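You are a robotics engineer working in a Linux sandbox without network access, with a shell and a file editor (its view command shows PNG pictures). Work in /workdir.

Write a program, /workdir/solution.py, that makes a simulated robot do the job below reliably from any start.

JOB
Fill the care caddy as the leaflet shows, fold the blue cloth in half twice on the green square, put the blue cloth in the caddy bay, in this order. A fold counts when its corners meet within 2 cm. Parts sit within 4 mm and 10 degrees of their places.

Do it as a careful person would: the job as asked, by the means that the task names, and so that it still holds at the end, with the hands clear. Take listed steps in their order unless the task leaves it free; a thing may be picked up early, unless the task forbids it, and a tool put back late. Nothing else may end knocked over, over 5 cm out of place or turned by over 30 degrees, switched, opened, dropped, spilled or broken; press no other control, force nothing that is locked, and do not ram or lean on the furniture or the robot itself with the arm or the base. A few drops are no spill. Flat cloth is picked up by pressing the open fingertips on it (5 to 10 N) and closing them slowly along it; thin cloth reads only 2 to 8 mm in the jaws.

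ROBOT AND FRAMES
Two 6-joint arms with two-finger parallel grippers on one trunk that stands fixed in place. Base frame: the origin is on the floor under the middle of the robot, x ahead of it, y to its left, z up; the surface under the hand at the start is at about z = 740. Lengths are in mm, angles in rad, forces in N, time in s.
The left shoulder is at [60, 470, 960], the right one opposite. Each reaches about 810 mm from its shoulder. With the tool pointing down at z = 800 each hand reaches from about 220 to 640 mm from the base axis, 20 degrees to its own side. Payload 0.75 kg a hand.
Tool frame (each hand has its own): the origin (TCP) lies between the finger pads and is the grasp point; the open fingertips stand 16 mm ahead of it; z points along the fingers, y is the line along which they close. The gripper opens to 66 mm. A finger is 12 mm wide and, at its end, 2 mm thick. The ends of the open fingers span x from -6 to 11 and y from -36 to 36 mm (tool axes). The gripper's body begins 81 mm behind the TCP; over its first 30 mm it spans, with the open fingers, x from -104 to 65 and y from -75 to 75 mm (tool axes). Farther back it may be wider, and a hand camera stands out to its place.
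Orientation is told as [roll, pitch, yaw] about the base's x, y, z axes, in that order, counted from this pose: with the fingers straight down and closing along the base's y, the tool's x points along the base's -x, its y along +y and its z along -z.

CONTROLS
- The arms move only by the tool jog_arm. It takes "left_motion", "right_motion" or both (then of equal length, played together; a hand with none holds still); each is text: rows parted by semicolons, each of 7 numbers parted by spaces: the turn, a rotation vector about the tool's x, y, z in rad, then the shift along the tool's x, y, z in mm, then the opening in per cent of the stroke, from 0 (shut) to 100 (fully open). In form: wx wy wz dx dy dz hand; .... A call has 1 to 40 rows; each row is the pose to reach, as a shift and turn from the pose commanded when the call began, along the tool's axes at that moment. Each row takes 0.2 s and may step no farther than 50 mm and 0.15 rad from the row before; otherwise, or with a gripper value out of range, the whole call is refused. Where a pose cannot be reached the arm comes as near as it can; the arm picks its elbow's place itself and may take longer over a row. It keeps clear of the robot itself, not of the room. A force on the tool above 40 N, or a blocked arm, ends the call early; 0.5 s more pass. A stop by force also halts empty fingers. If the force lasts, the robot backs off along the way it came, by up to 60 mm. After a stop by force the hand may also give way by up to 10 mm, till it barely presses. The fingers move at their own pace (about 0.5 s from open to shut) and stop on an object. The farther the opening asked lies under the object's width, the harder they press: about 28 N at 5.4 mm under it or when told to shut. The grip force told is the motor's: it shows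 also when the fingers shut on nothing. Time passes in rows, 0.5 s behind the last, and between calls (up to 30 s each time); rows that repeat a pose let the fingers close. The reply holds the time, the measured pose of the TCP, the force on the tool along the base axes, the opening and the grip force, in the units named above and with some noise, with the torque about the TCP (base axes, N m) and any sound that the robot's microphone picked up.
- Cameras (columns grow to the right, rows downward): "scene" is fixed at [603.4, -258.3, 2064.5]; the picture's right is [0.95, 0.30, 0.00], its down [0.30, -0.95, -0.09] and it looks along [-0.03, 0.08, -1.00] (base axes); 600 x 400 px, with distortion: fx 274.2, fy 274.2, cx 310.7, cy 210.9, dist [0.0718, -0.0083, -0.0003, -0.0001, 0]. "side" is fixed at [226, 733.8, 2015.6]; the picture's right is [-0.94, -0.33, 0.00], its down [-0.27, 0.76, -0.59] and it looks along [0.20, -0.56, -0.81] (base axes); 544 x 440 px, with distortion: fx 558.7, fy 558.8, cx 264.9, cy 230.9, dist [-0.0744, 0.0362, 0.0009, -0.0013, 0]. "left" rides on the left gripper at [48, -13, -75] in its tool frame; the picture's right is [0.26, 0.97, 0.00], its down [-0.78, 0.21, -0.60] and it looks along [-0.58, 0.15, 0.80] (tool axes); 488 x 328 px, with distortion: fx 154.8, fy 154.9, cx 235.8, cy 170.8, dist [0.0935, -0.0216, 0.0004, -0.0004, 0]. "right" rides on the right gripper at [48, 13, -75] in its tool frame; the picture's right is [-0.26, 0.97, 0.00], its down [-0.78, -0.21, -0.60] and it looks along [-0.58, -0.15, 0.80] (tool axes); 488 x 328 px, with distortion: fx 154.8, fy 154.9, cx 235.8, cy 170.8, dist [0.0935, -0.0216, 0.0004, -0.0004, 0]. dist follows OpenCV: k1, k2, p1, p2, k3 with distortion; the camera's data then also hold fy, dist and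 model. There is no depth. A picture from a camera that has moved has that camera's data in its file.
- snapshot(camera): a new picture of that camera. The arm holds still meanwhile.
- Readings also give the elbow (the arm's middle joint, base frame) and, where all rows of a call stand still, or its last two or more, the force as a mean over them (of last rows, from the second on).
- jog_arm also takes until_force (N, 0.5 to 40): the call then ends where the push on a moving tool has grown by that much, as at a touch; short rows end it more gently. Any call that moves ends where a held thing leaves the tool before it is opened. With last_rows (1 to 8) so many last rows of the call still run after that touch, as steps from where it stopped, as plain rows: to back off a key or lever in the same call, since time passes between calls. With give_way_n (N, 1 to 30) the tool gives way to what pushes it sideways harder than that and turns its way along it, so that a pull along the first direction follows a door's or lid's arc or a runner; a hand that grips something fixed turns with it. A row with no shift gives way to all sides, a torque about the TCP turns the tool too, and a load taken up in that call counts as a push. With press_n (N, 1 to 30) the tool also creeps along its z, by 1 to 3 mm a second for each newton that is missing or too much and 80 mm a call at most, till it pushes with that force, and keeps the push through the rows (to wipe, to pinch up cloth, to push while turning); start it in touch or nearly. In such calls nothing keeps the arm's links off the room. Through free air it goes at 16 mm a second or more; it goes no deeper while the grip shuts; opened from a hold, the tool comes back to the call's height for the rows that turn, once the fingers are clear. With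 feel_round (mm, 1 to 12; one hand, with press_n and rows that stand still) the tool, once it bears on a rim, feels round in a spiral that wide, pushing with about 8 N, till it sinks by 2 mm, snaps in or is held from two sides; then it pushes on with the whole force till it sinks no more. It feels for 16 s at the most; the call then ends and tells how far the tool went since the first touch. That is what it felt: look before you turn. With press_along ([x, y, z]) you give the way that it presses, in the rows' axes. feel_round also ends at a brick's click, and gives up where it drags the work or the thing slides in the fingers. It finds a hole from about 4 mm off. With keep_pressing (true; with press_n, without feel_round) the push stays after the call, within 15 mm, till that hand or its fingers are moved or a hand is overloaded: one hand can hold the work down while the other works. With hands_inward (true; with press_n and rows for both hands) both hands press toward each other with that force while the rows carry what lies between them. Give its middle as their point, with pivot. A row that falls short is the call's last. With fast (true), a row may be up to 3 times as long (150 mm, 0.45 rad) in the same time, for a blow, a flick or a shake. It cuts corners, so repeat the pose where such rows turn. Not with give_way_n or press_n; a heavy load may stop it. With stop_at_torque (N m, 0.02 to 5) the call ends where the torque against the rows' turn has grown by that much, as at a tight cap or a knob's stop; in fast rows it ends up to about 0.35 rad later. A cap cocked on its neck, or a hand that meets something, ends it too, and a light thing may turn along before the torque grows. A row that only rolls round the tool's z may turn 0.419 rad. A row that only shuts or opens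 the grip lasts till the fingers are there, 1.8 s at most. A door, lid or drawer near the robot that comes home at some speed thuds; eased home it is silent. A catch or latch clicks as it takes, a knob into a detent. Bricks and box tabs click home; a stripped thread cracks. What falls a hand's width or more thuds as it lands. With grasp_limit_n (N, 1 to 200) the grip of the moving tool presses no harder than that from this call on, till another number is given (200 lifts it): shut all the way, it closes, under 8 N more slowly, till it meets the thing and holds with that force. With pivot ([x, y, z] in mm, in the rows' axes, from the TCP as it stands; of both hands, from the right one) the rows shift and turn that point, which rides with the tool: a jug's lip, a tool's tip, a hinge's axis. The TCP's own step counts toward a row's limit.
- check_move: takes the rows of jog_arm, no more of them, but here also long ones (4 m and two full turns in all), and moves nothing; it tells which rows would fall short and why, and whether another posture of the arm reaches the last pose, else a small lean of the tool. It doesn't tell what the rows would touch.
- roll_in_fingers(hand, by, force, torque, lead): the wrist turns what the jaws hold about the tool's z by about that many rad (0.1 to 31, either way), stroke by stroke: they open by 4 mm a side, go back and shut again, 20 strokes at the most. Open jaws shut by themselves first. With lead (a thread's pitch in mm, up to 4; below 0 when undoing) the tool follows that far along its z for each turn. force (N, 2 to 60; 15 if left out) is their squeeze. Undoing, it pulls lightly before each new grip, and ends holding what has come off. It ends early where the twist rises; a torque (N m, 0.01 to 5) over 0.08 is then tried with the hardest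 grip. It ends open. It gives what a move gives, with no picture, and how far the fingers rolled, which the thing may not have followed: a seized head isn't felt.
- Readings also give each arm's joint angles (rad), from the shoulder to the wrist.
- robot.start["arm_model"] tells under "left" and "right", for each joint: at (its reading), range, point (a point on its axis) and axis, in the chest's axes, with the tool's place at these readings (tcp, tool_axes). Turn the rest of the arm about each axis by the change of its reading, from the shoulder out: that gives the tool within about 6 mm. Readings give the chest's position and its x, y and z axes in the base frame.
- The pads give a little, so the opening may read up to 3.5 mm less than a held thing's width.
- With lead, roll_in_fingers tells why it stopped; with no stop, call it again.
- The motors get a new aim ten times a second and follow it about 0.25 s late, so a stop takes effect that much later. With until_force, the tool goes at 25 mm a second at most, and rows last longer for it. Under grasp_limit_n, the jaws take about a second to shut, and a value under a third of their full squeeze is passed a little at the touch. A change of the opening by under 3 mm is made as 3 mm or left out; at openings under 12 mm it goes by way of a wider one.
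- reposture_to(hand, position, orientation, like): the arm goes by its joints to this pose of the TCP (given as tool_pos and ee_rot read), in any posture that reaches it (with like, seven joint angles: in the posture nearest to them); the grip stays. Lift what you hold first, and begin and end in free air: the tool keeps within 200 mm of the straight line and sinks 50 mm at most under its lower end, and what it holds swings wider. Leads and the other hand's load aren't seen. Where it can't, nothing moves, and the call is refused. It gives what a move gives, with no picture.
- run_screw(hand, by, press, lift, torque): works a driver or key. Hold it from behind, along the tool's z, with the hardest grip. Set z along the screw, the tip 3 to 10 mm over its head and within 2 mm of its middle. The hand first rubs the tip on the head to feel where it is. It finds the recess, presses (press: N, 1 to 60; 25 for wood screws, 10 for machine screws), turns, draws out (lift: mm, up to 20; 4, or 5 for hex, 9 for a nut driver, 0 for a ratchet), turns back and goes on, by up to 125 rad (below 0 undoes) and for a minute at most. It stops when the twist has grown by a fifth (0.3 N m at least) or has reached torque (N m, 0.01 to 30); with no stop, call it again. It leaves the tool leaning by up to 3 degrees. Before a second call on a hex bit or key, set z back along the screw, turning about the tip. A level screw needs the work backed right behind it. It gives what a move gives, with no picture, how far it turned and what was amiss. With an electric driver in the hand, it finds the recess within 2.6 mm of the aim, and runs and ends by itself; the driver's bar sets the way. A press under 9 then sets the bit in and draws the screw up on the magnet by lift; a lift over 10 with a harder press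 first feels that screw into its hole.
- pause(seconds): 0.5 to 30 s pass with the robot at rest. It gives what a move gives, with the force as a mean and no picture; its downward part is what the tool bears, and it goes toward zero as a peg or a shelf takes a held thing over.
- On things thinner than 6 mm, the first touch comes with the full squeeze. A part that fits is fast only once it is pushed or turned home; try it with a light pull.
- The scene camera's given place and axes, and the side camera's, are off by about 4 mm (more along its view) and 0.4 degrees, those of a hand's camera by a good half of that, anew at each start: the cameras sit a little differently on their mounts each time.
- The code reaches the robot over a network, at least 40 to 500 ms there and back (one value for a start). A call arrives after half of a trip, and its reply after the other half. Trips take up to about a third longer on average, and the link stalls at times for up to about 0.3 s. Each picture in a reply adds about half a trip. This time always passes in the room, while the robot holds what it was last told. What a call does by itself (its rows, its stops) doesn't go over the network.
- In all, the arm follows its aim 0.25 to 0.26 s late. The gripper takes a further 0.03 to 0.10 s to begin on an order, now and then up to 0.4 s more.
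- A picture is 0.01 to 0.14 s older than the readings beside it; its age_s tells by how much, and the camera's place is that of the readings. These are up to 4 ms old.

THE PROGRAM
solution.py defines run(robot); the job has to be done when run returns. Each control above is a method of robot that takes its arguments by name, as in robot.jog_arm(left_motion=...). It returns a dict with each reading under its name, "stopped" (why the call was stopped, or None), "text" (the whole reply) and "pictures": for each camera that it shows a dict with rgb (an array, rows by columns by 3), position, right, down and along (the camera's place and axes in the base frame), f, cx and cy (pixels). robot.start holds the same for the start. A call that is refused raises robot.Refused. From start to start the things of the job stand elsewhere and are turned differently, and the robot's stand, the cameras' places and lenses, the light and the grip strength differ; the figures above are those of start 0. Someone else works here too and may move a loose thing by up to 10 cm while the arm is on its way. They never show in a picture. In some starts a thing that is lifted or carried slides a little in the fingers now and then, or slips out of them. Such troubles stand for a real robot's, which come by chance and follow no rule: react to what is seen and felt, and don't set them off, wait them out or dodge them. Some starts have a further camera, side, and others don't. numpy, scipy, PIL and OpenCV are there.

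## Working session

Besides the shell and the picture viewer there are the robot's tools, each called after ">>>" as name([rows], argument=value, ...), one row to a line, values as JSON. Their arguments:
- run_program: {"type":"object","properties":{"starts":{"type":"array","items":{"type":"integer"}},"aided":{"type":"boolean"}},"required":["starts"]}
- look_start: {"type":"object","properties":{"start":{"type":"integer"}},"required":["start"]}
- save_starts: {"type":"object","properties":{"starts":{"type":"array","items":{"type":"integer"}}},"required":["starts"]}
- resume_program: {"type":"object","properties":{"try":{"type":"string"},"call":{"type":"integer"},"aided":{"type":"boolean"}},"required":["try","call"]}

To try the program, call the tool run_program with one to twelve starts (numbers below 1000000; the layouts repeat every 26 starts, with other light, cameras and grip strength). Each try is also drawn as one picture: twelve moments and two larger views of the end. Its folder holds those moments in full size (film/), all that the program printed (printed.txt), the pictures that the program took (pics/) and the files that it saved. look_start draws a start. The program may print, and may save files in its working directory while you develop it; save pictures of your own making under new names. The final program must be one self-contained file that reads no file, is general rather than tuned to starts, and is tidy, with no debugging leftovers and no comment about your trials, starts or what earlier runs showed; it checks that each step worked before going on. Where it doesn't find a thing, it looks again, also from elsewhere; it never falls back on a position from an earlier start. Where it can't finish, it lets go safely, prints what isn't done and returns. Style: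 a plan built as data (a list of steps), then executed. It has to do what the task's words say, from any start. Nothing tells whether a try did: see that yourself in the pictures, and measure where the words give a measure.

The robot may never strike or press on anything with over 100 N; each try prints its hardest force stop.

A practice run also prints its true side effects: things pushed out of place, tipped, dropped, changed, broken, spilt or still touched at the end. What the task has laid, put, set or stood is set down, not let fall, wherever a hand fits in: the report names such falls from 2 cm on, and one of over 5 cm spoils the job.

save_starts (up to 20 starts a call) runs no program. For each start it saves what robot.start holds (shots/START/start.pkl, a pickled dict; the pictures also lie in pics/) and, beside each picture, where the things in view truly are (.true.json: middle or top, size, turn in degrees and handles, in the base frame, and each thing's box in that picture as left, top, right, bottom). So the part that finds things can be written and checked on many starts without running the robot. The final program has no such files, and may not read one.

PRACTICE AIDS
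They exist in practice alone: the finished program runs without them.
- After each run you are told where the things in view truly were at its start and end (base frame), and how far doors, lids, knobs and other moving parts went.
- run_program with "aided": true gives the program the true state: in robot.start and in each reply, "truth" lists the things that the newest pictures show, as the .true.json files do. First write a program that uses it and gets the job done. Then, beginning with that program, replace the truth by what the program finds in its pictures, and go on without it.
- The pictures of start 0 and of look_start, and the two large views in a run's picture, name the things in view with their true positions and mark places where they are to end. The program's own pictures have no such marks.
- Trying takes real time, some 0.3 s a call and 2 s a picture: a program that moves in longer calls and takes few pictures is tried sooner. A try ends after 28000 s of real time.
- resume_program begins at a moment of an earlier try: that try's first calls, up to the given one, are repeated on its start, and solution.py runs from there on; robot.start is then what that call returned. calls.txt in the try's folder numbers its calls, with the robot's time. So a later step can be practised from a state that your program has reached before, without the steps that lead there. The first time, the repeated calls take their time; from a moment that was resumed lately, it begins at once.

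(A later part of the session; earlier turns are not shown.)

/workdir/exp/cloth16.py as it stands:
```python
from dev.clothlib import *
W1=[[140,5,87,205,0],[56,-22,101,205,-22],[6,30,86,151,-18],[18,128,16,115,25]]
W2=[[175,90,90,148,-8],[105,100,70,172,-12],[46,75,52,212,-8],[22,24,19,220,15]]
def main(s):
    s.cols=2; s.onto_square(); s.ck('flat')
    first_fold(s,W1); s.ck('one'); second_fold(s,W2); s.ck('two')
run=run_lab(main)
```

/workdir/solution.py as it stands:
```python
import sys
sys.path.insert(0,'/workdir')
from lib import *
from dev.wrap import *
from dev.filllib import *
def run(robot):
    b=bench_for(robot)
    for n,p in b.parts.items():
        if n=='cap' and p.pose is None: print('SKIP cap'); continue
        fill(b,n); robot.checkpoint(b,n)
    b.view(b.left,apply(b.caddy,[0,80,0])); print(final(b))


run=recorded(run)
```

```bash
cd /workdir; ls; wc -l src/* dev/* exp/cloth16.py sim/*.py; cat env.sh; cat build.py; cat dev/wrap.py
```

```text
__pycache__
build.py
dev
env.sh
exp
lib.py
model16.pkl
model2.pkl
mont.py
old
pics
runs
shots
sim
solution.py
src
start0
summ.py
t.py
v
     24 src/00_head.py
     83 src/10_geometry.py
    231 src/20_arm.py
     70 src/25_gripper.py
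    195 src/30_picture.py
    256 src/40_calibration.py
    190 src/50_parts.py
    111 src/55_bench.py
    134 src/60_handling.py
    191 src/65_filling.py
      0 dev/__pycache__
     11 dev/calview.py
    260 dev/clothlib.py
     34 dev/filllib.py
     44 dev/fit_shapes.py
     54 dev/kin.py
     17 dev/logpics.py
     33 dev/recal.py
     16 dev/replay.py
     22 dev/t_cam.py
     13 dev/t_parts.py
     25 dev/t_plan.py
     22 dev/view.py
     38 dev/wrap.py
      7 exp/cloth16.py
    162 sim/cloth.py
     16 sim/cma.py
     37 sim/episodes.py
     32 sim/fit.py
     48 sim/fit2.py
     32 sim/fold.py
     71 sim/g.py
    110 sim/jit.py
     21 sim/o1.py
     16 sim/o2.py
     28 sim/o3.py
     19 sim/o4.py
      9 sim/pool1.py
     13 sim/s1.py
     11 sim/t1.py
      5 sim/t2.py
     15 sim/t3.py
   2726 total
export OMP_NUM_THREADS=1 OPENBLAS_NUM_THREADS=1 PYTHONPATH=/workdir:$PYTHONPATH
cd /workdir
"""build.py [exp.py]: write lib.py (all of src); solution.py is the clean program, or a dev runner if an experiment is given."""
import sys,glob
src=''.join(open(f).read() for f in sorted(glob.glob('/workdir/src/*.py'))).rstrip()+'\n'
open('/workdir/lib.py','w').write(src)
if len(sys.argv)>1:
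    src="import sys\nsys.path.insert(0,'/workdir')\nfrom lib import *\nfrom dev.wrap import *\n"+open(sys.argv[1]).read()+'\n\nrun=recorded(run)\n'
open('/workdir/solution.py','w').write(src)
import pickle, time, sys, traceback, glob, os
import numpy as np
np.set_printoptions(linewidth=200,suppress=True,precision=1)
class Rec:
    def __init__(s,robot): s._r=robot; s.start=robot.start; s.Refused=robot.Refused; s.log=[]; s.base=0; s.truth={t['name']:t for t in robot.start.get('truth',[])}
    def __reduce__(s): return (dict,())
    def __getattr__(s,n):
        if n.startswith('_'): raise AttributeError(n)
        def call(**kw):
            r=getattr(s._r,n)(**kw); s.log.append((n,kw,r))
            for t in r.get('truth',[]) or []: s.truth[t['name']]=t
            extra=[l for l in r['text'].split('\n') if not l.startswith(('left_','right_','chest','clock','left joints','right joints','taken','stops so far'))]
            if extra or r['stopped']: print('   [%d]'%(s.base+len(s.log)),r['stopped'],extra)
            return r
        return call
    def checkpoint(s,state,name=''):
        import lib
        n=s.base+len(s.log); print(f'== checkpoint {n} {name}')
        pickle.dump((n,state,s.truth,s.log[-1][2].get('clock')),open(f'ck_{n:04d}.pkl','wb'))
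    def restore(s,path):
        s.base,state,s.truth,_=pickle.load(open(path,'rb')); return state
class Tee:
    """Everything goes to full.txt; only lines that are not indented (or all, with VERBOSE) go to the console."""
    def __init__(s,out): s.out=out; s.f=open('full.txt','w'); s.buf=''
    def write(s,t):
        s.f.write(t); s.f.flush(); s.buf+=t
        while '\n' in s.buf:
            l,s.buf=s.buf.split('\n',1)
            if VERBOSE[0] or not l.startswith((' ','==')) or l.startswith('  File'): s.out.write(l+'\n')
    def flush(s): s.out.flush()
VERBOSE=[False]
def recorded(f):
    def g(robot):
        r=Rec(robot); t=time.time(); out=sys.stdout; sys.stdout=Tee(out)
        try: f(r)
        except Exception: traceback.print_exc(file=sys.stdout)
        finally: pickle.dump((r.start,r.log),open('log.pkl','wb')); print('calls %d wall %.0f cpu %.0f'%(len(r.log),time.time()-t,time.process_time())); sys.stdout=out
    return gwc: dev/__pycache__: Is a directory
```

```bash
cd /workdir; cat src/00_head.py src/10_geometry.py src/20_arm.py
```

```text
"""Fill the care caddy, fold the blue cloth twice on the green square and lay it in the caddy's bay.

Lengths are in mm and poses are 4 x 4 matrices in the base frame, unless a name says otherwise.
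"""
import copy
import itertools
from dataclasses import dataclass, field

import cv2
import numpy as np
from scipy import ndimage
from scipy.optimize import least_squares
from scipy.spatial.transform import Rotation

TABLE = 740.0                     # height of the table top
DECK = TABLE + 20                 # height of the caddy's top face
FLOOR = TABLE + 4                 # height of the floor of its bay and pockets
UP = np.array([0.0, 0.0, 1.0])


class Trouble(Exception):
    """A step did not work out."""


# ---------------------------------------------------------------- geometry

def turn(vector):
    return cv2.Rodrigues(np.asarray(vector, float))[0]


def turn_vector(matrix):
    return Rotation.from_matrix(matrix[:3, :3]).as_rotvec()


def pose(point=(0, 0, 0), axes=None):
    result = np.eye(4)
    result[:3, 3] = point
    if axes is not None:
        result[:3, :3] = axes
    return result


def flat_pose(x, y, yaw, z=TABLE):
    return pose([x, y, z], turn([0, 0, yaw]))


def inverse(frame):
    return pose(-frame[:3, :3].T @ frame[:3, 3], frame[:3, :3].T)


def apply(frame, points):
    return np.asarray(points, float) @ frame[:3, :3].T + frame[:3, 3]


def shifted(frame, shift):
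    return pose(frame[:3, 3] + shift, frame[:3, :3])


def at_height(frame, height):
    return shifted(frame, (height - frame[2, 3]) * UP)


def carried(tool, before, after, point=(0, 0, 0)):
    """The tool's pose once the frame it holds has that point and its z axis as in the other frame, by the least turn."""
    across = np.cross(before[:3, 2], after[:3, 2])
    swing = turn(unit(across) * np.arctan2(norm(across), before[:3, 2] @ after[:3, 2]))
    return pose(apply(after, point), swing) @ shifted(tool, -apply(before, point))


def blend(first, second, share):
    axes = turn(share * turn_vector(second[:3, :3] @ first[:3, :3].T)) @ first[:3, :3]
    return pose(first[:3, 3] + share * (second[:3, 3] - first[:3, 3]), axes)


def unit(vectors):
    vectors = np.asarray(vectors, float)
    return vectors / np.maximum(np.linalg.norm(vectors, axis=-1, keepdims=True), 1e-9)


def norm(vector):
    return float(np.linalg.norm(vector))


def bearing(vector):
    """Direction of a vector seen from above, in degrees."""
    return float(np.degrees(np.arctan2(vector[1], vector[0])))


def level(degrees):
    """The horizontal unit vector with that bearing."""
    return np.array([np.cos(np.radians(degrees)), np.sin(np.radians(degrees)), 0.0])


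def circle(count):
    angles = np.arange(count) * 2 * np.pi / count
    return np.c_[np.cos(angles), np.sin(angles), np.zeros(count)]


FINGERS_DOWN = np.diag([-1.0, 1.0, -1.0])


def tool_pose(point, heading, tilt=0.0, spin=0.0):
    """Fingers down, then leaning by tilt towards the heading and spun about themselves (degrees)."""
    axes = Rotation.from_euler("ZYZ", [heading, -tilt, spin], degrees=True).as_matrix()
    return pose(point, axes @ FINGERS_DOWN)


# ---------------------------------------------------------------- arms

UPPER_ARM, FOREARM, HAND = 305.85, 300.0, 199.7
UPPER_ARM_RISE = 1.3748           # elevation of the upper arm at joint reading zero
STROKE = 66.0                     # opening of the gripper
JOINTS = [0, 1, 3, 4, 5, 6]       # the robot lists a seventh joint that does not move
SAG = np.radians([0.0, -0.22, -0.17, 0.0, 0.0, 0.0])        # how far a joint's aim has to lead it,
FRICTION = np.radians([0.17, 0.55, 0.3, 0.3, 0.2, 0.28])    # for its load and in the way it moves
AGILITY = np.radians([0.3, 0.07, 0.14, 0.8, 0.8, 0.8])      # how much of a fine correction each joint takes on
MAX_ROWS = 40


class Arm:
    """One arm: its kinematics, the errors of its readings, and its motions in true coordinates."""

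    def __init__(self, robot, name):
        self.robot, self.name = robot, name
        self.sign = 1 if name == "right" else -1
        model = robot.start["arm_model"][name]
        self.shoulder = np.round(robot.start["chest position"], -1) + model["point"][1]
        self.limits = np.array(model["range"])[JOINTS]
        self.errors = np.zeros(15)      # joint offsets, shift of the base, shift and turn of the camera
        self.opening, self.snapped = STROKE, False
        self.drag = 4.0                 # what friction alone reads as an upward force while the tool sinks
        self.white = white_of(robot.start["pictures"][name]["rgb"])
        self.take_readings(robot.start)
        self.command, self.doubt = self.reading, 0.2
        self.mount = self.told_mount = inverse(self.reading) @ camera_pose(robot.start["pictures"][name])

    def take_readings(self, reply):
        axes = Rotation.from_euler("xyz", reply[f"{self.name}_ee_rot"]).as_matrix() @ FINGERS_DOWN
        self.reading = pose(reply[f"{self.name}_tool_pos"], axes)
        self.joints = np.array(reply[f"{self.name}_joint angles"])[JOINTS]
        self.width = reply[f"{self.name}_gripper_width"]
        self.force = np.array(reply[f"{self.name}_contact_force"])
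        self.reply = reply

    def forward(self, joints):
        """The pose of the tool of a faultless arm at these joint angles."""
        sign = self.sign
        axes = turn([0, 0, sign * joints[0]])
        wrist = self.shoulder + axes @ turn([0, joints[1] - UPPER_ARM_RISE, 0])[:, 0] * UPPER_ARM
        axes = axes @ turn([0, joints[1] + joints[2] - np.pi / 2, 0])
        wrist = wrist + axes[:, 0] * FOREARM
        axes = axes @ turn([sign * joints[3], 0, 0]) @ turn([0, joints[4] + np.pi / 2, 0])
        axes = axes @ turn([0, 0, sign * joints[5]])
        return pose(wrist + axes[:, 2] * HAND, axes)

    def backward(self, tool):
        """The joint angles of a faultless arm for this pose, stretched out if it is too far."""
        wrist = tool[:3, 3] - HAND * tool[:3, 2] - self.shoulder
        heading = np.arctan2(wrist[1], wrist[0])
        span = np.clip(norm(wrist), 60, UPPER_ARM + FOREARM - 1)
        rise = np.arctan2(wrist[2], np.hypot(wrist[0], wrist[1]))
        upper = rise + np.arccos((UPPER_ARM ** 2 + span ** 2 - FOREARM ** 2) / (2 * UPPER_ARM * span))
        fore = rise - np.arccos((FOREARM ** 2 + span ** 2 - UPPER_ARM ** 2) / (2 * FOREARM * span))
        axes = turn([0, 0, heading]) @ turn([0, -fore, 0])
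        along, side, above = axes.T @ tool[:3, 2]
        roll, pitch = np.arctan2(side, -above), np.arccos(np.clip(along, -1, 1))
        rest = (axes @ turn([roll, 0, 0]) @ turn([0, pitch + np.pi / 2, 0])).T @ tool[:3, 0]
        shoulder = UPPER_ARM_RISE - upper
        return np.array([self.sign * heading, shoulder, np.pi / 2 - shoulder - fore,
                         self.sign * roll, pitch, self.sign * np.arctan2(rest[1], rest[0])])

    def true_pose(self, joints, errors=None):
        errors = self.errors if errors is None else errors
        return shifted(self.forward(joints + errors[:6]), errors[6:9])

    def corrected(self, reading, joints, errors=None):
        """Where the tool truly is when it is read at this pose."""
        return self.true_pose(joints, errors) @ inverse(self.forward(joints)) @ reading

    def true_mount(self, errors=None):
        errors = self.errors if errors is None else errors
        return pose(self.mount[:3, 3] + errors[9:12], turn(errors[12:15]) @ self.mount[:3, :3])

    def joints_for(self, tool):
        """The joint readings at which the tool truly has this pose."""
        return self.backward(shifted(tool, -self.errors[6:9])) - self.errors[:6]

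    @property
    def tool(self):
        return self.corrected(self.reading, self.joints)

    def heading_to(self, point):
        return bearing(np.asarray(point)[:2] - self.shoulder[:2])

    def slack(self, tool):
        """How far this pose is inside the arm's comfortable range (mm, or as much at the joints)."""
        joints = self.joints_for(tool)
        span = norm(tool[:3, 3] - HAND * tool[:3, 2] - self.shoulder - self.errors[6:9])
        room = min(np.min(joints - self.limits[:, 0]), np.min(self.limits[:, 1] - joints)) - 0.1
        wrist = min(joints[4] - 0.3, 2.2 - abs(joints[3]))
        return min(592 - span, 150 * min(room, wrist))

    def jog(self, path, openings=None, **options):
        """Send the arm through these joint readings, one for each row."""
        openings = [self.opening] * len(path) if openings is None else list(openings)
        for first in range(0, len(path), MAX_ROWS):
            rows, back = [], inverse(self.command)
            for joints, opening in zip(path[first:first + MAX_ROWS], openings[first:]):
                goal = self.forward(joints)
                step = back @ goal
                rows.append(" ".join(f"{v:.4f}" for v in
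                                     (*turn_vector(step), *step[:3, 3], 100 * opening / STROKE)))
            self.take_readings(self.robot.jog_arm(**{f"{self.name}_motion": ";".join(rows)}, **options))
            self.opening = opening
            self.snapped |= any(sound in self.reply["text"] for sound in ("snap", "click"))
            # Rows count from the robot's own aim, which it moves untold when it halts or presses.
            halted = self.reply["stopped"] or "out of reach" in self.reply["text"]
            self.command = self.reading if halted else goal
            if "press_n" in options and not halted:
                sunk = self.reading[2, 3] - 1.8 * options["press_n"] - goal[2, 3]
                along = goal[:3, :3] @ options.get("press_along", UP)
                self.command = shifted(goal, along * sunk / along[2])
            self.doubt = 1.0 if halted or "press_n" in options else self.doubt
            if halted:
                return False
        return True

    def aim(self):
        return self.backward(self.command)

    def free_move(self, way, speed):
        """A move through free air; how far it ends from its goal tells where the robot's aim has got to."""
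        arrived = self.follow(way, speed)
        if arrived:
            miss = self.reading @ inverse(self.forward(way(1)))
            self.command = blend(self.command, miss @ self.command, self.doubt)
            self.doubt = max(self.doubt / (1 + self.doubt), 0.2)
        return arrived

    def follow(self, way, speed, keep_lead=False, **options):
        """Move along way(0..1), which gives joint readings, easing in and out."""
        shares = np.linspace(0, 1, 41)
        samples = [self.forward(way(s)) for s in shares]
        times = np.cumsum([0] + [max(norm(b[:3, 3] - a[:3, 3]) / min(speed * 0.2, 44),
                                     norm(turn_vector(b @ inverse(a))) / 0.125, 1e-6)
                                 for a, b in zip(samples, samples[1:])])
        count = int(np.ceil(times[-1])) + 3
        pace = np.minimum(np.minimum(np.arange(1, count + 1), np.arange(count, 0, -1)) / 2.5, 1)
        first_lead, path = self.aim() - way(0), []
        for row, s in enumerate(np.interp(np.cumsum(pace) / pace.sum(), times / times[-1], shares)):
            moving = np.clip((way(s) - way(max(s - 0.1, 0))) / np.radians(0.1), -1, 1)
            taken_up = 0 if keep_lead else min((row + 1) / 4, 1)
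            path.append(way(s) + (1 - taken_up) * first_lead + taken_up * (SAG + moving * FRICTION))
        return self.jog(path, **options)

    def arc(self, first, last):
        """The shortest way of the joints between two poses, lifted where it would dip under its ends."""
        start, goal, heights = self.joints_for(first), self.joints_for(last), (first[2, 3], last[2, 3])

        def way(s):
            between = self.true_pose(start + s * (goal - start))
            return self.joints_for(shifted(between, UP * max(np.interp(s, (0, 1), heights) - between[2, 3], 0)))
        return way

    def swing(self, tool, speed=220):
        return self.free_move(self.arc(self.tool, tool), speed)

    def lift(self, height, speed=150):
        """Go straight up to a height."""
        tool = self.tool
        return self.free_move(lambda s: self.joints_for(shifted(tool, s * (height - tool[2, 3]) * UP)), speed)

    def trace(self, way, speed=150, **options):
        """Move the tool through the poses way(0..1), beginning where it is."""
        return self.follow(lambda s: self.joints_for(way(s)), speed, **options)

    def line(self, tool, speed=150, **options):
        start = self.tool
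        return self.trace(lambda s: blend(start, tool, s), speed, **options)

    def creep(self, shift, speed=30, **options):
        """Go on by a short straight step with the joints loaded as they are."""
        return self.line(shifted(self.tool, shift), speed, keep_lead=True, **options)

    def miss(self, tool, point, allowed, at=None):
        """How far the tool is from a pose: a point of it seen from above, and its axes, in shares of what is allowed."""
        at = self.tool if at is None else at
        across, lean = allowed
        return np.r_[(apply(tool, point) - apply(at, point))[:2] / across,
                     np.degrees(turn_vector(tool @ inverse(at))) / [lean, lean, 2.0]]

    def steer(self, tool, point, allowed, sink=0.0):
        """One step against the miss, and down by sink; the wrist, which sticks least, does the most."""
        here = self.true_pose(self.joints)
        slopes = np.array([self.miss(tool, point, allowed, here) -
                           self.miss(tool, point, allowed, self.true_pose(self.joints + 1e-3 * step))
                           for step in np.diag(AGILITY)]).T / 1e-3
        change = AGILITY * (slopes.T @ np.linalg.solve(slopes @ slopes.T + 0.1 * np.eye(5), self.miss(tool, point, allowed)))
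        change *= 0.85 * min(1, np.radians(3) / np.abs(change).max())
        if sink:
            there = self.true_pose(self.joints + change)
            change = self.joints_for(shifted(there, (apply(here, point) - apply(there, point) - sink)[2] * UP)) - self.joints
        way = np.sign(change) * (np.abs(change) > np.radians(0.06))
        lead = self.aim() - self.joints
        return self.jog([self.aim() + change + way * np.clip(0.6 * FRICTION - way * (lead - SAG), 0, 1.5 * FRICTION)])

    def settle(self, tool, point, allowed, tries=6):
        """Work off what friction leaves of the miss; allowed holds mm across and degrees of lean."""
        for _ in range(tries):
            miss = self.miss(tool, point, allowed)
            if max(norm(miss[:2]), norm(miss[2:4]), abs(miss[4])) < 1:
                return True
            self.steer(tool, point, allowed)
        return False

    def lower(self, tool, point, allowed, push=4.0, step=4.0):
        """Steer down to a pose in short steps, until it is reached, something snaps or it takes more than push (N)."""
        def gap():
            return (apply(self.tool, point) - apply(tool, point))[2]

        for _ in range(int(gap() / step + push / 2) + 6):
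            before = gap()
            if before < 1.0 or self.snapped or not self.steer(tool, point, allowed, min(before, step)):
                return
            print("      step gap %.1f drag %.1f" % (gap(), self.drag), (apply(self.tool, point) - apply(tool, point))[:2], self.force)
            if before - gap() > 0.6 * step:
                self.drag += 0.25 * np.clip(self.force[2] - self.drag, -2, 2)
            elif self.force[2] > self.drag + push:
                return

    def set_opening(self, opening, rows=1, **options):
        openings = np.linspace(self.opening, opening, rows + 1)[1:]
        return self.jog([self.aim()] * rows, openings, **options)

    def look(self):
        return Picture(self.robot.snapshot(camera=self.name)["pictures"][self.name], self)
```

```bash
cd /workdir; cat dev/clothlib.py; cat exp/cloth16.py
```

```text
from dev.view import *
import pickle
class Lab:
    def __init__(s,robot,ck=None):
        s.robot=robot; s.shots=[]
        if ck:
            s.L,s.R,s.cal,s.off=robot.restore(ck)
            s.L.robot=s.R.robot=robot; s.off=(s.cal.square[:3,3]-robot.truth['green square']['top'])*[1,1,0]
        else:
            s.L,s.R=Arm(robot,'left'),Arm(robot,'right'); s.cal=calibrate(robot,s.L,s.R)
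            s.off=(s.cal.caddy[:3,3]-robot.truth['care caddy']['centre'])*[1,1,0]
            s.ck('calibrated')
        sq=s.cal.square[:3,3]; s.centre=np.array([max(sq[0]-140,440),min(sq[1]+135,-470),TABLE])
    def ck(s,name=''): s.robot.checkpoint((s.L,s.R,s.cal,s.off),name)
    def corners(s,tag,look=True,at=None,quiet=False):
        R=s.R
        if look:
            at=s.centre if at is None else at
            R.opening=66; R.swing(tool_pose([at[0]-30,at[1],1060],0,-5)); p=R.look()
        else: s.robot.snapshot(camera='scene')
        t=s.robot.truth['blue cloth']; c=np.array(t['own_corners'])+s.off
        quiet or print(tag,(c-s.centre).round().astype(int).tolist(),'top',t['top_z'],'open',t.get('lies_open'))
        if look:
            xr,yr=(at[0]-190,at[0]+190),(at[1]-190,at[1]+190); im=top(p,xr,yr,1.3)
            for k,q in enumerate(c): cv2.circle(im,top_px(q,xr,yr,1.3),3,(0,0,255),1); label(im,k,tuple(np.add(top_px(q,xr,yr,1.3),5).tolist()))
            s.shots.append((tag,p,im,c))
        return c
    def snap(s,tag):
        p=s.R.look(); s.shots.append((tag,p,cv2.resize(bgr(p)[:,70:400],(293,293),interpolation=cv2.INTER_AREA),np.array(s.robot.truth['blue cloth']['own_corners'])+s.off))
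    def best(s,p,closing):
        return min([tool_pose(p,closing-90+k,0) for k in(0,180)],key=lambda T:abs(s.R.joints_for(T)[5]))
    def touch(s,p,closing,opening,force=7):
        R=s.R; T=s.best([p[0],p[1],TABLE+FINGERTIP+9],closing)
        R.opening=opening; R.swing(shifted(T,[0,0,50])); R.line(T,80); R.settle(T,3,.3,tries=3)
        z0=R.tool[2,3]; R.set_opening(opening,12,press_n=force)
        s.info='z %.1f %.1f tilt %.1f'%(z0,R.tool[2,3],np.degrees(R.tool[2,1]))
        return T
    def pinch(s,p,closing,opening=36,force=7,rows=10):
        R=s.R; T=s.touch(p,closing,opening,force); R.set_opening(0,rows,press_n=force)
        print('  pinch',s.info,'w',R.width,'xy',R.tool[:2,3]-T[:2,3]); return T
    def release(s,opening=25):
        R=s.R; print('  release at',R.tool[:3,3]-s.centre,'w',R.width); R.set_opening(opening,3); R.lift(810,80)
    def slide(s,p,q,closing,opening,turn_by=0,force=5,speed=60):
        R=s.R; T=s.touch(p,closing,opening,force); S=R.tool
        G=pose([q[0],q[1],S[2,3]],turn([0,0,np.radians(turn_by)])@T[:3,:3])
        R.line(G,speed,press_n=force); print('  slide',s.info,'miss',R.tool[:3,3]-G[:3,3],R.force); R.lift(810,80)
    def carry(s,q,height=1.0,end=8,turn_by=0,lean=0):
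        R=s.R; S=R.tool; d=(q-S[:3,3])*[1,1,0]; span=norm(d); ax=np.cross(unit(d),UP)
        def way(u):
            h=height*span/2*(1-abs(2*u-1)**1.4)+end*min(1,4*u)
            return pose(S[:3,3]+d*u+UP*h,turn(ax*np.radians(lean)*u)@turn([0,0,np.radians(turn_by)*u])@S[:3,:3])
        R.trace(way,80)
    def now(s):
        s.robot.snapshot(camera='right'); return np.array(s.robot.truth['blue cloth']['own_corners'])+s.off
    def show(s,c): return (c-s.centre).round().astype(int).tolist()
    def carry_steps(s,q,height,end=8,n=4,lean=0,power=1.4):
        R=s.R; S=R.tool; d=(q-S[:3,3])*[1,1,0]; ax=np.cross(unit(d),UP)
        def way(u): return pose(S[:3,3]+d*u+UP*(height*(1-abs(2*u-1)**power)+end*min(1,4*u)),turn(ax*np.radians(lean)*u)@S[:3,:3])
        for k in range(n):
            R.trace(lambda u:way((k+u)/n),70); s.snap(f'carry {k}'); print('   ',(R.tool[:3,3]-s.centre).round(),R.width,s.show(s.shots[-1][3]))
    def inward(s,p,corner,r=45):
        g=table_grid((-r,r),(-r,r),2,0).reshape(-1,3); g=g[np.hypot(g[:,0],g[:,1])<r]; uv=p.pixels(g+corner*[1,1,0]+[0,0,TABLE+2])
        b=(signal_of(p.sample(p.rgb,uv),'blue')>.12)&p.shows(uv)
        return unit(g[b].mean(0))
    TIP=np.array([2,0,16.])
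    def tip_pose(s,p,heading,lean=0,flip=None):
        Ts=[tool_pose((0,0,0),heading,lean,sp) for sp in(0,180)]; Ts=[shifted(T,p-apply(T,s.TIP)) for T in Ts]
        return Ts[flip] if flip is not None else min(Ts,key=lambda T:abs(s.R.joints_for(T)[5]))
    def tip(s): return apply(s.R.tool,s.TIP)
    def press(s,opening,rows,force): s.R.set_opening(opening,rows,press_n=force,press_along=[round(float(v),4) for v in -s.R.tool[2,:3]])
    def pinch2(s,p,heading,lean=0,opening=36,force=7,flip=None):
        """closing axis is across the heading"""
        R=s.R; T=s.tip_pose(np.r_[p[:2],TABLE+9+7*np.sin(np.radians(abs(lean)))],heading,lean,flip)
        R.opening=opening; R.swing(shifted(T,[0,0,45])); R.line(T,80); R.settle(T,2.5,.3,s.TIP,tries=3); z0=s.tip()[2]
        s.press(opening,12,force); a=s.tip(); tilt=np.degrees(R.tool[2,1]); s.press(0,10,force)
        print('  pinch slack %.0f z %.1f %.1f tilt %.1f w %.1f'%(R.slack(T),z0,a[2],tilt,R.width),(a-p)[:2],(s.tip()-p)[:2]); return R.width>.8
    def sweep(s,pts,G,speed=70):
        """tip through the points, turning evenly to the axes of G"""
        R=s.R; S=R.tool; pts=np.array([s.tip(),*pts]); t=np.cumsum([0,*np.linalg.norm(np.diff(pts,axis=0),axis=1)]); t/=t[-1]
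        def way(u):
            T=blend(S,G,u); return shifted(T,np.array([np.interp(u,t,x) for x in pts.T])-apply(T,s.TIP))
        R.trace(way,speed)
    def save(s):
        grid([label(im,t) for t,p,im,c in s.shots],s.cols if hasattr(s,'cols') else 5,'shots.png'); pickle.dump(s.shots,open('shots.pkl','wb'))
    def onto_square(s):
        c=s.corners('start',False)
        for k in range(2):
            order=np.argsort(c[:,1]); edge=c[order[:2]].mean(0); mid=c.mean(0); inward=unit((mid-edge)*[1,1,0])
            p=edge+40*inward; q=s.centre+[0,-100,0]
            if k and norm((p-q)[:2])<15 and abs(bearing(inward)-90)<12: break
            s.slide(p,q,bearing(inward)+90,60,90-bearing(inward)); c=s.corners('slid')
        return c
def variant(first):
    import os
    return int(os.path.basename(os.getcwd())[:3])-first
def run_lab(f,ck=None):
    def run(robot):
        lab=Lab(robot,ck)
        try: f(lab)
        finally: lab.save()
    return run
def enh(im):
    l=cv2.cvtColor(im,cv2.COLOR_BGR2LAB).astype(np.float32); b=(im[...,0].astype(int)-im[...,1])>20
    if b.sum()>100:
        m=np.median(l[...,0][b]); l[...,0]=np.where(b,(l[...,0]-m)*4+140,l[...,0])
    return cv2.cvtColor(l.clip(0,255).astype(np.uint8),cv2.COLOR_LAB2BGR)
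def _save(s): grid([label(enh(im),t) for t,p,im,c in s.shots],getattr(s,'cols',5),'shots.png'); pickle.dump(s.shots,open('shots.pkl','wb'))
Lab.save=_save
def flat(v): return unit(np.asarray(v,float)*[1,1,0])
def flip_over(s,p,in0,q,out1,W=46,height=110,low=8,sweep=60,tag='',via=None,lean=0,look=False):
    """pinch at p (closing along in0); material point p ends at q, in0 turned to out1"""
    R=s.R; tb=(bearing(out1)-bearing(in0)+180)%360-180
    best=min((0,1),key=lambda f:max(abs(R.joints_for(s.tip_pose(p,bearing(in0)+90,0,f))[5]),abs(R.joints_for(s.tip_pose(p,bearing(in0)+90,0,f))[5]+0*tb),abs(R.joints_for(s.tip_pose(q,bearing(out1)+90,0,f))[5])))
    if not s.pinch2(p,bearing(in0)+90,0,W,flip=best): s.release(W); return False
    if look: s.snap(tag+' pinched')
    e=np.r_[(q-out1*W/2)[:2],TABLE+low]; G=s.tip_pose(e,bearing(out1)+90,0,best)
    a=s.tip(); mid=(a+e)/2 if via is None else via
    s.sweep([np.r_[mid[:2],TABLE+height],e+UP*4],shifted(G,UP*4)); R.settle(G,2,2,s.TIP,tries=2)
    s.snap(tag+' carried'); print('  carried w %.1f'%R.width,(s.tip()-e),s.show(s.shots[-1][3]))
    S=R.tool; S=shifted(S,UP*(e[2]-s.tip()[2])); n=8
    path=[R.joints_for(shifted(S,out1*sweep*(k+1)/n)) for k in range(n)]; lead=R.aim()-R.joints
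    R.jog([j+lead for j in path],np.minimum(np.arange(1,n+1)*2*sweep/n,45)); print('  swept',s.tip()-e)
    R.lift(810,80); return True
def observer(s):
    L=s.L; eye=np.array([380,-130,930.]); best=None
    for tilt in(50,60,70,80):
        for y in(-230,-200,-170,-140,-100):
            T=tool_pose([330,y,900],-72,tilt,0)
            if L.slack(T)>0 and (best is None): best=T
    L.opening=66; L.swing(tool_pose([330,100,950],-50,30)); L.swing(best); s.obs=True; print('observer',best[:3,3])
def watch(s,tag):
    p=s.L.look(); u,v=p.pixels(s.centre+[0,0,20]).round().astype(int); im=cv2.getRectSubPix(bgr(p),(170,130),(float(u),float(v)))
    c=np.array(s.robot.truth['blue cloth']['own_corners'])+s.off; im=cv2.resize(im,None,fx=2.25,fy=2.25,interpolation=cv2.INTER_CUBIC)
    s.shots.append((tag,p,im,c)); print('  ',tag,'tip',(s.tip()-s.centre).round(),'w',s.R.width,s.show(c)); return c
def stroke(s,a,b,h,opening=0,across=False,speed=70,first=None):
    R=s.R; d=flat(b-a); T=s.tip_pose(np.r_[a[:2],TABLE+h],bearing(d)+(0 if across else 90)); R.opening=opening
    R.swing(shifted(T,UP*45)); R.line(shifted(T,UP*((first or h)-h+2)-d*4),90); z0=s.tip()[2]-TABLE
    G=shifted(T,(b-a)*[1,1,0]); R.line(G,speed); z1=s.tip()[2]-TABLE; R.lift(805,120); c=s.now(); print('  stroke h %.0f: %.1f %.1f'%(h,z0,z1),s.show(c)); return c
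def midfold(s,W=42,inset=24,apex=120,end=12,lean=40):
    R=s.R
    for t in range(3):
        c=s.now(); M=(c[3]+c[0])/2; F=(c[1]+c[2])/2; d=flat(F-M)
        f=min((0,1),key=lambda f:abs(R.joints_for(s.tip_pose(M,bearing(d)+90,0,f))[5]))
        if s.pinch2(M+inset*d,bearing(d)+90,0,W,flip=f): break
        s.release(W)
    a=s.tip(); c=s.now(); F=(c[1]+c[2])/2; e=np.r_[(F-d*(inset+W/2))[:2],TABLE+end]
    G=shifted(pose(axes=turn(np.cross(UP,d)*np.radians(lean)))@s.tip_pose(np.zeros(3),bearing(d)+90,0,f),e)
    s.sweep([np.r_[((a+e)/2)[:2],TABLE+apex],e],G); R.set_opening(30,1); R.lift(820,100)
def leaned(s,p,closing,d,lean,f):
    return shifted(pose(axes=turn(np.cross(UP,d)*np.radians(lean)))@s.tip_pose(np.zeros(3),closing+90,0,f),p)
def pinch3(s,T,W,force=7,rows=10):
    R=s.R; R.opening=W; R.swing(shifted(T,[0,0,45])); R.line(T,80); R.settle(T,2.5,.3,s.TIP,tries=3); p=apply(T,s.TIP)
    s.press(W,10,force); a=s.tip(); s.press(0,rows,force); s.info='w %.1f drift %s'%(R.width,(s.tip()-p)[:2].round()); return R.width>.8
def tipped(s,p,d,lean,f):
    """closing along d, the back of the tool leaning towards d"""
    return leaned(s,p,bearing(d),d,lean,f)
def pinch4(s,T,W,inward,shift,force=7,rows=10):
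    """the hand goes inward by shift while closing"""
    R=s.R; R.opening=W; R.swing(shifted(T,[0,0,45])); R.line(T,80); R.settle(T,2.5,.3,s.TIP,tries=3); p=apply(T,s.TIP)
    s.press(W,10,force); a=s.tip(); S=R.command; t=np.arange(1,rows+1)/rows
    R.jog([R.backward(shifted(S,inward*shift*min(1,u+.1)*1.1)) for u in t],W*(1-t),press_n=force,press_along=[0,0,1])
    s.info='w %.1f drift %s moved %s'%(R.width,(a-p)[:2].round(),(s.tip()-a)[:2].round()); return R.width>.8
def corner_over(s,c,inw,goal,out,W=46,inset=35,shift=23,apex=110,lean=40,short=48,h=17,via=(0,0,0),tag='',snap=True,speed=80,opening=40,sharp=.0):
    R=s.R; p=np.r_[(c+inset*inw)[:2],TABLE+9]; e=np.r_[(goal-short*out)[:2],TABLE+h]
    f=min((0,1),key=lambda f:-min(R.slack(tipped(s,p,inw,0,f)),R.slack(tipped(s,e,out,lean,f)),20)+max(abs(R.joints_for(tipped(s,p,inw,0,f))[5]),abs(R.joints_for(tipped(s,e,out,lean,f))[5])))
    ok=pinch4(s,tipped(s,p,inw,0,f),W,inw,shift); G=tipped(s,e,out,lean,f); print(tag,s.info,'slack %.0f'%R.slack(G))
    if not ok: s.release(W); return False
    a=s.tip(); S=R.tool
    def way(u):
        th=np.pi*u; q=a+(e-a)*((1-sharp)*(1-np.cos(th))/2+sharp*u)+np.sin(th)*(UP*(apex-h/2)+via); T=blend(S,G,u); return shifted(T,q-apply(T,s.TIP))
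    R.trace(way,speed); R.settle(G,2,3,s.TIP,tries=2)
    if snap: s.snap(tag+' held'); print('   held',(s.tip()-e).round(),s.show(s.shots[-1][3]))
    R.set_opening(opening,1); R.line(shifted(R.tool,-60*R.tool[:3,2]),80); return True
def gaps(c,pairs=((3,0),(2,1))): return 'GAPS '+' '.join(str((c[a]-c[b]).round()) for a,b in pairs)
def corner_over(s,c,inw,goal,out,inner=34,outer=-10,sh=1,apex=110,lean=20,short=28,h=14,via=(0,0,0),tag='',snap=True,speed=80,opening=30,sharp=.0,force=7,watchn=0):
    R=s.R; W=inner-outer; p=np.r_[(c+(outer+W/2)*inw)[:2],TABLE+9]; e=np.r_[(goal-short*out)[:2],TABLE+h]
    def path(a,S,f):
        G0=tipped(s,e,out,0,f)
        def way(u):
            th=np.pi*u; q=a+(e-a)*((1-sharp)*(1-np.cos(th))/2+sharp*u)+np.sin(th)*(UP*(apex-h/2)+via); T=blend(S,G0,min(1,u/.85))
            T=pose(axes=turn(np.cross(UP,out)*np.radians(lean)*np.clip(2.5*u-1.5,0,1)))@T
            return shifted(T,q-apply(T,s.TIP))
        return way
    def worst(f):
        way=path(p,tipped(s,p,inw,0,f),f); J=np.array([R.joints_for(way(u)) for u in np.linspace(0,1,21)])
        return min(min(R.slack(way(u)) for u in np.linspace(0,1,21)),30)-abs(J[:,5]).max()-1000*(abs(np.diff(J,axis=0)).max()>1.5)
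    f=max((0,1),key=worst); T=tipped(s,p,inw,0,f)
    for t in range(2):
        R.opening=W; R.swing(shifted(T,[0,0,35])); R.line(T,90); R.settle(T,2.5,.4,s.TIP,tries=3); s.press(W,8,force); S=R.command; t=np.arange(1,11)/10
        R.jog([R.backward(shifted(S,inw*sh*W/2*min(1,u+.1)*1.15)) for u in t],W*(1-t),press_n=force,press_along=[0,0,1]); print(tag,'w',R.width,'slack %.0f'%worst(f))
        if R.width>.8: break
        s.release(W); return False
    way=path(s.tip(),R.tool,f)
    if watchn:
        for k in range(watchn): R.trace(lambda u:way((k+u)/watchn),speed); watch(s,f'{tag}{k}')
    else: R.trace(way,speed)
    R.settle(way(1),2,3,s.TIP,tries=2)
    if snap: s.snap(tag+' held'); print('   held w',R.width,(s.tip()-e).round(),s.show(s.shots[-1][3]))
    R.set_opening(opening,1); R.line(shifted(R.tool,-60*R.tool[:3,2]),80); return True
def near(a,b): return b+(a-b+180)%360-180
def frame_of(C,D):
    """origin, towards the crease (given by the sign), towards D"""
    return (C+D)/2*[1,1,0]+[0,0,TABLE],flat(D-C)
def world(o,x,y,w,ref):
    sg=np.sign(np.cross(x,y)[2]); return np.r_[(o+w[0]*x+w[1]*y)[:2],TABLE+w[2],near(bearing(x)+sg*w[3],ref),w[4]]
def polyline(s,ws,f):
    ws=np.array(ws); t=np.cumsum([0]+[max(norm(b[:3]-a[:3]),norm(b[3:]-a[3:])*1.5,1) for a,b in zip(ws,ws[1:])]); t/=t[-1]
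    def way(u):
        w=np.array([np.interp(u,t,v) for v in ws.T]); return tipped(s,w[:3],level(w[3]),w[4],f)
    return way
def choose_flip(s,ws):
    R=s.R
    def worst(f):
        way=polyline(s,ws,f); T=[way(u) for u in np.linspace(0,1,41)]; J=np.array([R.joints_for(t) for t in T])
        return min(min(map(R.slack,T)),30)-abs(J[:,5]).max()-1000*(abs(np.diff(J,axis=0)).max()>1.2)
    f=max((0,1),key=worst); return f,worst(f)
def take_corner(s,c,inw,f,inner=34,outer=-10,sh=1,force=7,z=9,tilt=2):
    R=s.R; W=inner-outer; T=tipped(s,np.r_[(c+(outer+W/2)*inw)[:2],TABLE+z],inw,-tilt,f)
    R.opening=W; R.swing(shifted(T,[0,0,35])); R.line(T,90); R.settle(T,2.5,.4,s.TIP,tries=3); s.press(W,8,force); S=R.command; t=np.arange(1,11)/10
    R.jog([R.backward(shifted(S,inw*sh*W/2*min(1,u+.1)*1.15)) for u in t],W*(1-t),press_n=force,press_along=[0,0,1]); return R.width>.8
def let_go(s,opening=30): R=s.R; R.set_opening(opening,1); R.line(shifted(R.tool,-60*R.tool[:3,2]),80)
def fold_one(s,A,D,C,W,speed=85,tag='',steps=False,inner=34):
    R=s.R; c=s.now(); o,y=frame_of(c[C],c[D]); x=np.cross(y,UP); x*=np.sign(x@(c[A]-o)); inw=flat(c[C]-c[A])
    ws=[np.r_[c[A]+inner*inw,bearing(inw),0]]
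    for w in W: ws.append(world(o,x,y,w,ws[-1][3]))
    f,sl=choose_flip(s,ws); ok=take_corner(s,c[A],inw,f,inner); print(tag,'w',R.width,'slack %.0f'%sl)
    if not ok: return s.release(40)
    ws[0][:3]=s.tip(); rel=lambda c:np.round([(c-o)@x,(c-o)@y,c[:,2]-TABLE]).T.astype(int).tolist()
    for part in([ws[k:k+2] for k in range(len(ws)-2)] if steps else [ws[:-1]]):
        R.trace(polyline(s,part,f),speed); s.snap(tag); c=s.shots[-1][3]; print('   ',rel(c))
    o2,y2=frame_of(c[C],c[D]); x2=np.cross(y2,UP); x2*=np.sign(x2@x)
    way=polyline(s,[ws[-2],world(o2,x2,y2,W[-1],ws[-2][3])],f); R.trace(way,speed); R.settle(way(1),2,3,s.TIP,tries=2); s.snap(tag); print('   held',rel(s.shots[-1][3]),'tip z %.0f'%(s.tip()[2]-TABLE))
    let_go(s); c=s.corners(tag+' done'); print('   end',rel(c)); return c

def carry(s,c0,inw,frame,W,tag,speed=85,inner=34,tilt=2,outer=-10,track=None,snap=False):
    R=s.R; o,x,y=frame; ws=[np.r_[c0+inner*inw,bearing(inw),-tilt]]
    for w in W: ws.append(world(o,x,y,w,ws[-1][3]))
    rel=lambda c:np.round([(c-o)@x,(c-o)@y,c[:,2]-TABLE]).T.astype(int)[s.order].tolist()
    f,sl=choose_flip(s,ws); ok=take_corner(s,c0,inw,f,inner,outer,tilt=tilt,z=8+tilt); w0=R.width
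    if not ok: print(tag,'EMPTY',w0); s.release(40); return None
    ws[0][:3]=s.tip(); R.trace(polyline(s,ws[:-1],f),speed)
    if snap: s.snap(tag)
    c=s.now(); print(tag,'w',w0,R.width,'slack %.0f'%sl,'high',rel(c)); o2,x2,y2=track(c)
    way=polyline(s,[ws[-2],world(o2,x2,y2,W[-1],ws[-2][3])],f); R.trace(way,speed); R.settle(way(1),2,3,s.TIP,tries=2)
    c=s.now(); print('   tip',np.round([(s.tip()-o)@x,(s.tip()-o)@y,s.tip()[2]-TABLE]).astype(int),'held',rel(c))
    let_go(s); c=s.corners(tag+' done',quiet=True); print('   end',rel(c),'top',s.robot.truth['blue cloth']['top_z']-TABLE); return c
def name_corners(s):
    c=s.now(); far=np.argsort(-c[:,0]); A,B=sorted(far[:2],key=lambda k:-c[k,1]); D,C=sorted(far[2:],key=lambda k:-c[k,1]); s.order=[A,D,B,C]; return c
def first_fold(s,W,**kw):
    for t in range(2):
        c=name_corners(s); A,D,B,C=s.order
        def fr(c): o,y=frame_of(c[C],c[D]); return o,np.cross(y,UP),y
        c=carry(s,c[A],flat(c[C]-c[A]),fr(c),W,'one',track=fr,**kw)
        if c is not None: print('   GAP1 %.0f %.0f'%(norm((c[A]-c[D])[:2]),norm((c[B]-c[C])[:2]))); return c
def second_fold(s,W,**kw):
    A,D,B,C=s.order
    for t in range(2):
        c=s.now(); u=flat(c[D]-c[C]); v=np.cross(u,UP); inw=unit(v-u); fr=lambda c:((c[B]+c[C])/2*[1,1,0]+[0,0,TABLE],u,v)
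        c=carry(s,(c[A]+c[D])/2,inw,fr(c),W,'two',track=fr,**{'inner':37,'outer':-16,'tilt':4,**kw})
        if c is not None: print('   GAP2 %.0f'%np.linalg.norm(c[:,None,:2]-c[None,:,:2],axis=2).max()); return c
from dev.clothlib import *
W1=[[140,5,87,205,0],[56,-22,101,205,-22],[6,30,86,151,-18],[18,128,16,115,25]]
W2=[[175,90,90,148,-8],[105,100,70,172,-12],[46,75,52,212,-8],[22,24,19,220,15]]
def main(s):
    s.cols=2; s.onto_square(); s.ck('flat')
    first_fold(s,W1); s.ck('one'); second_fold(s,W2); s.ck('two')
run=run_lab(main)
```

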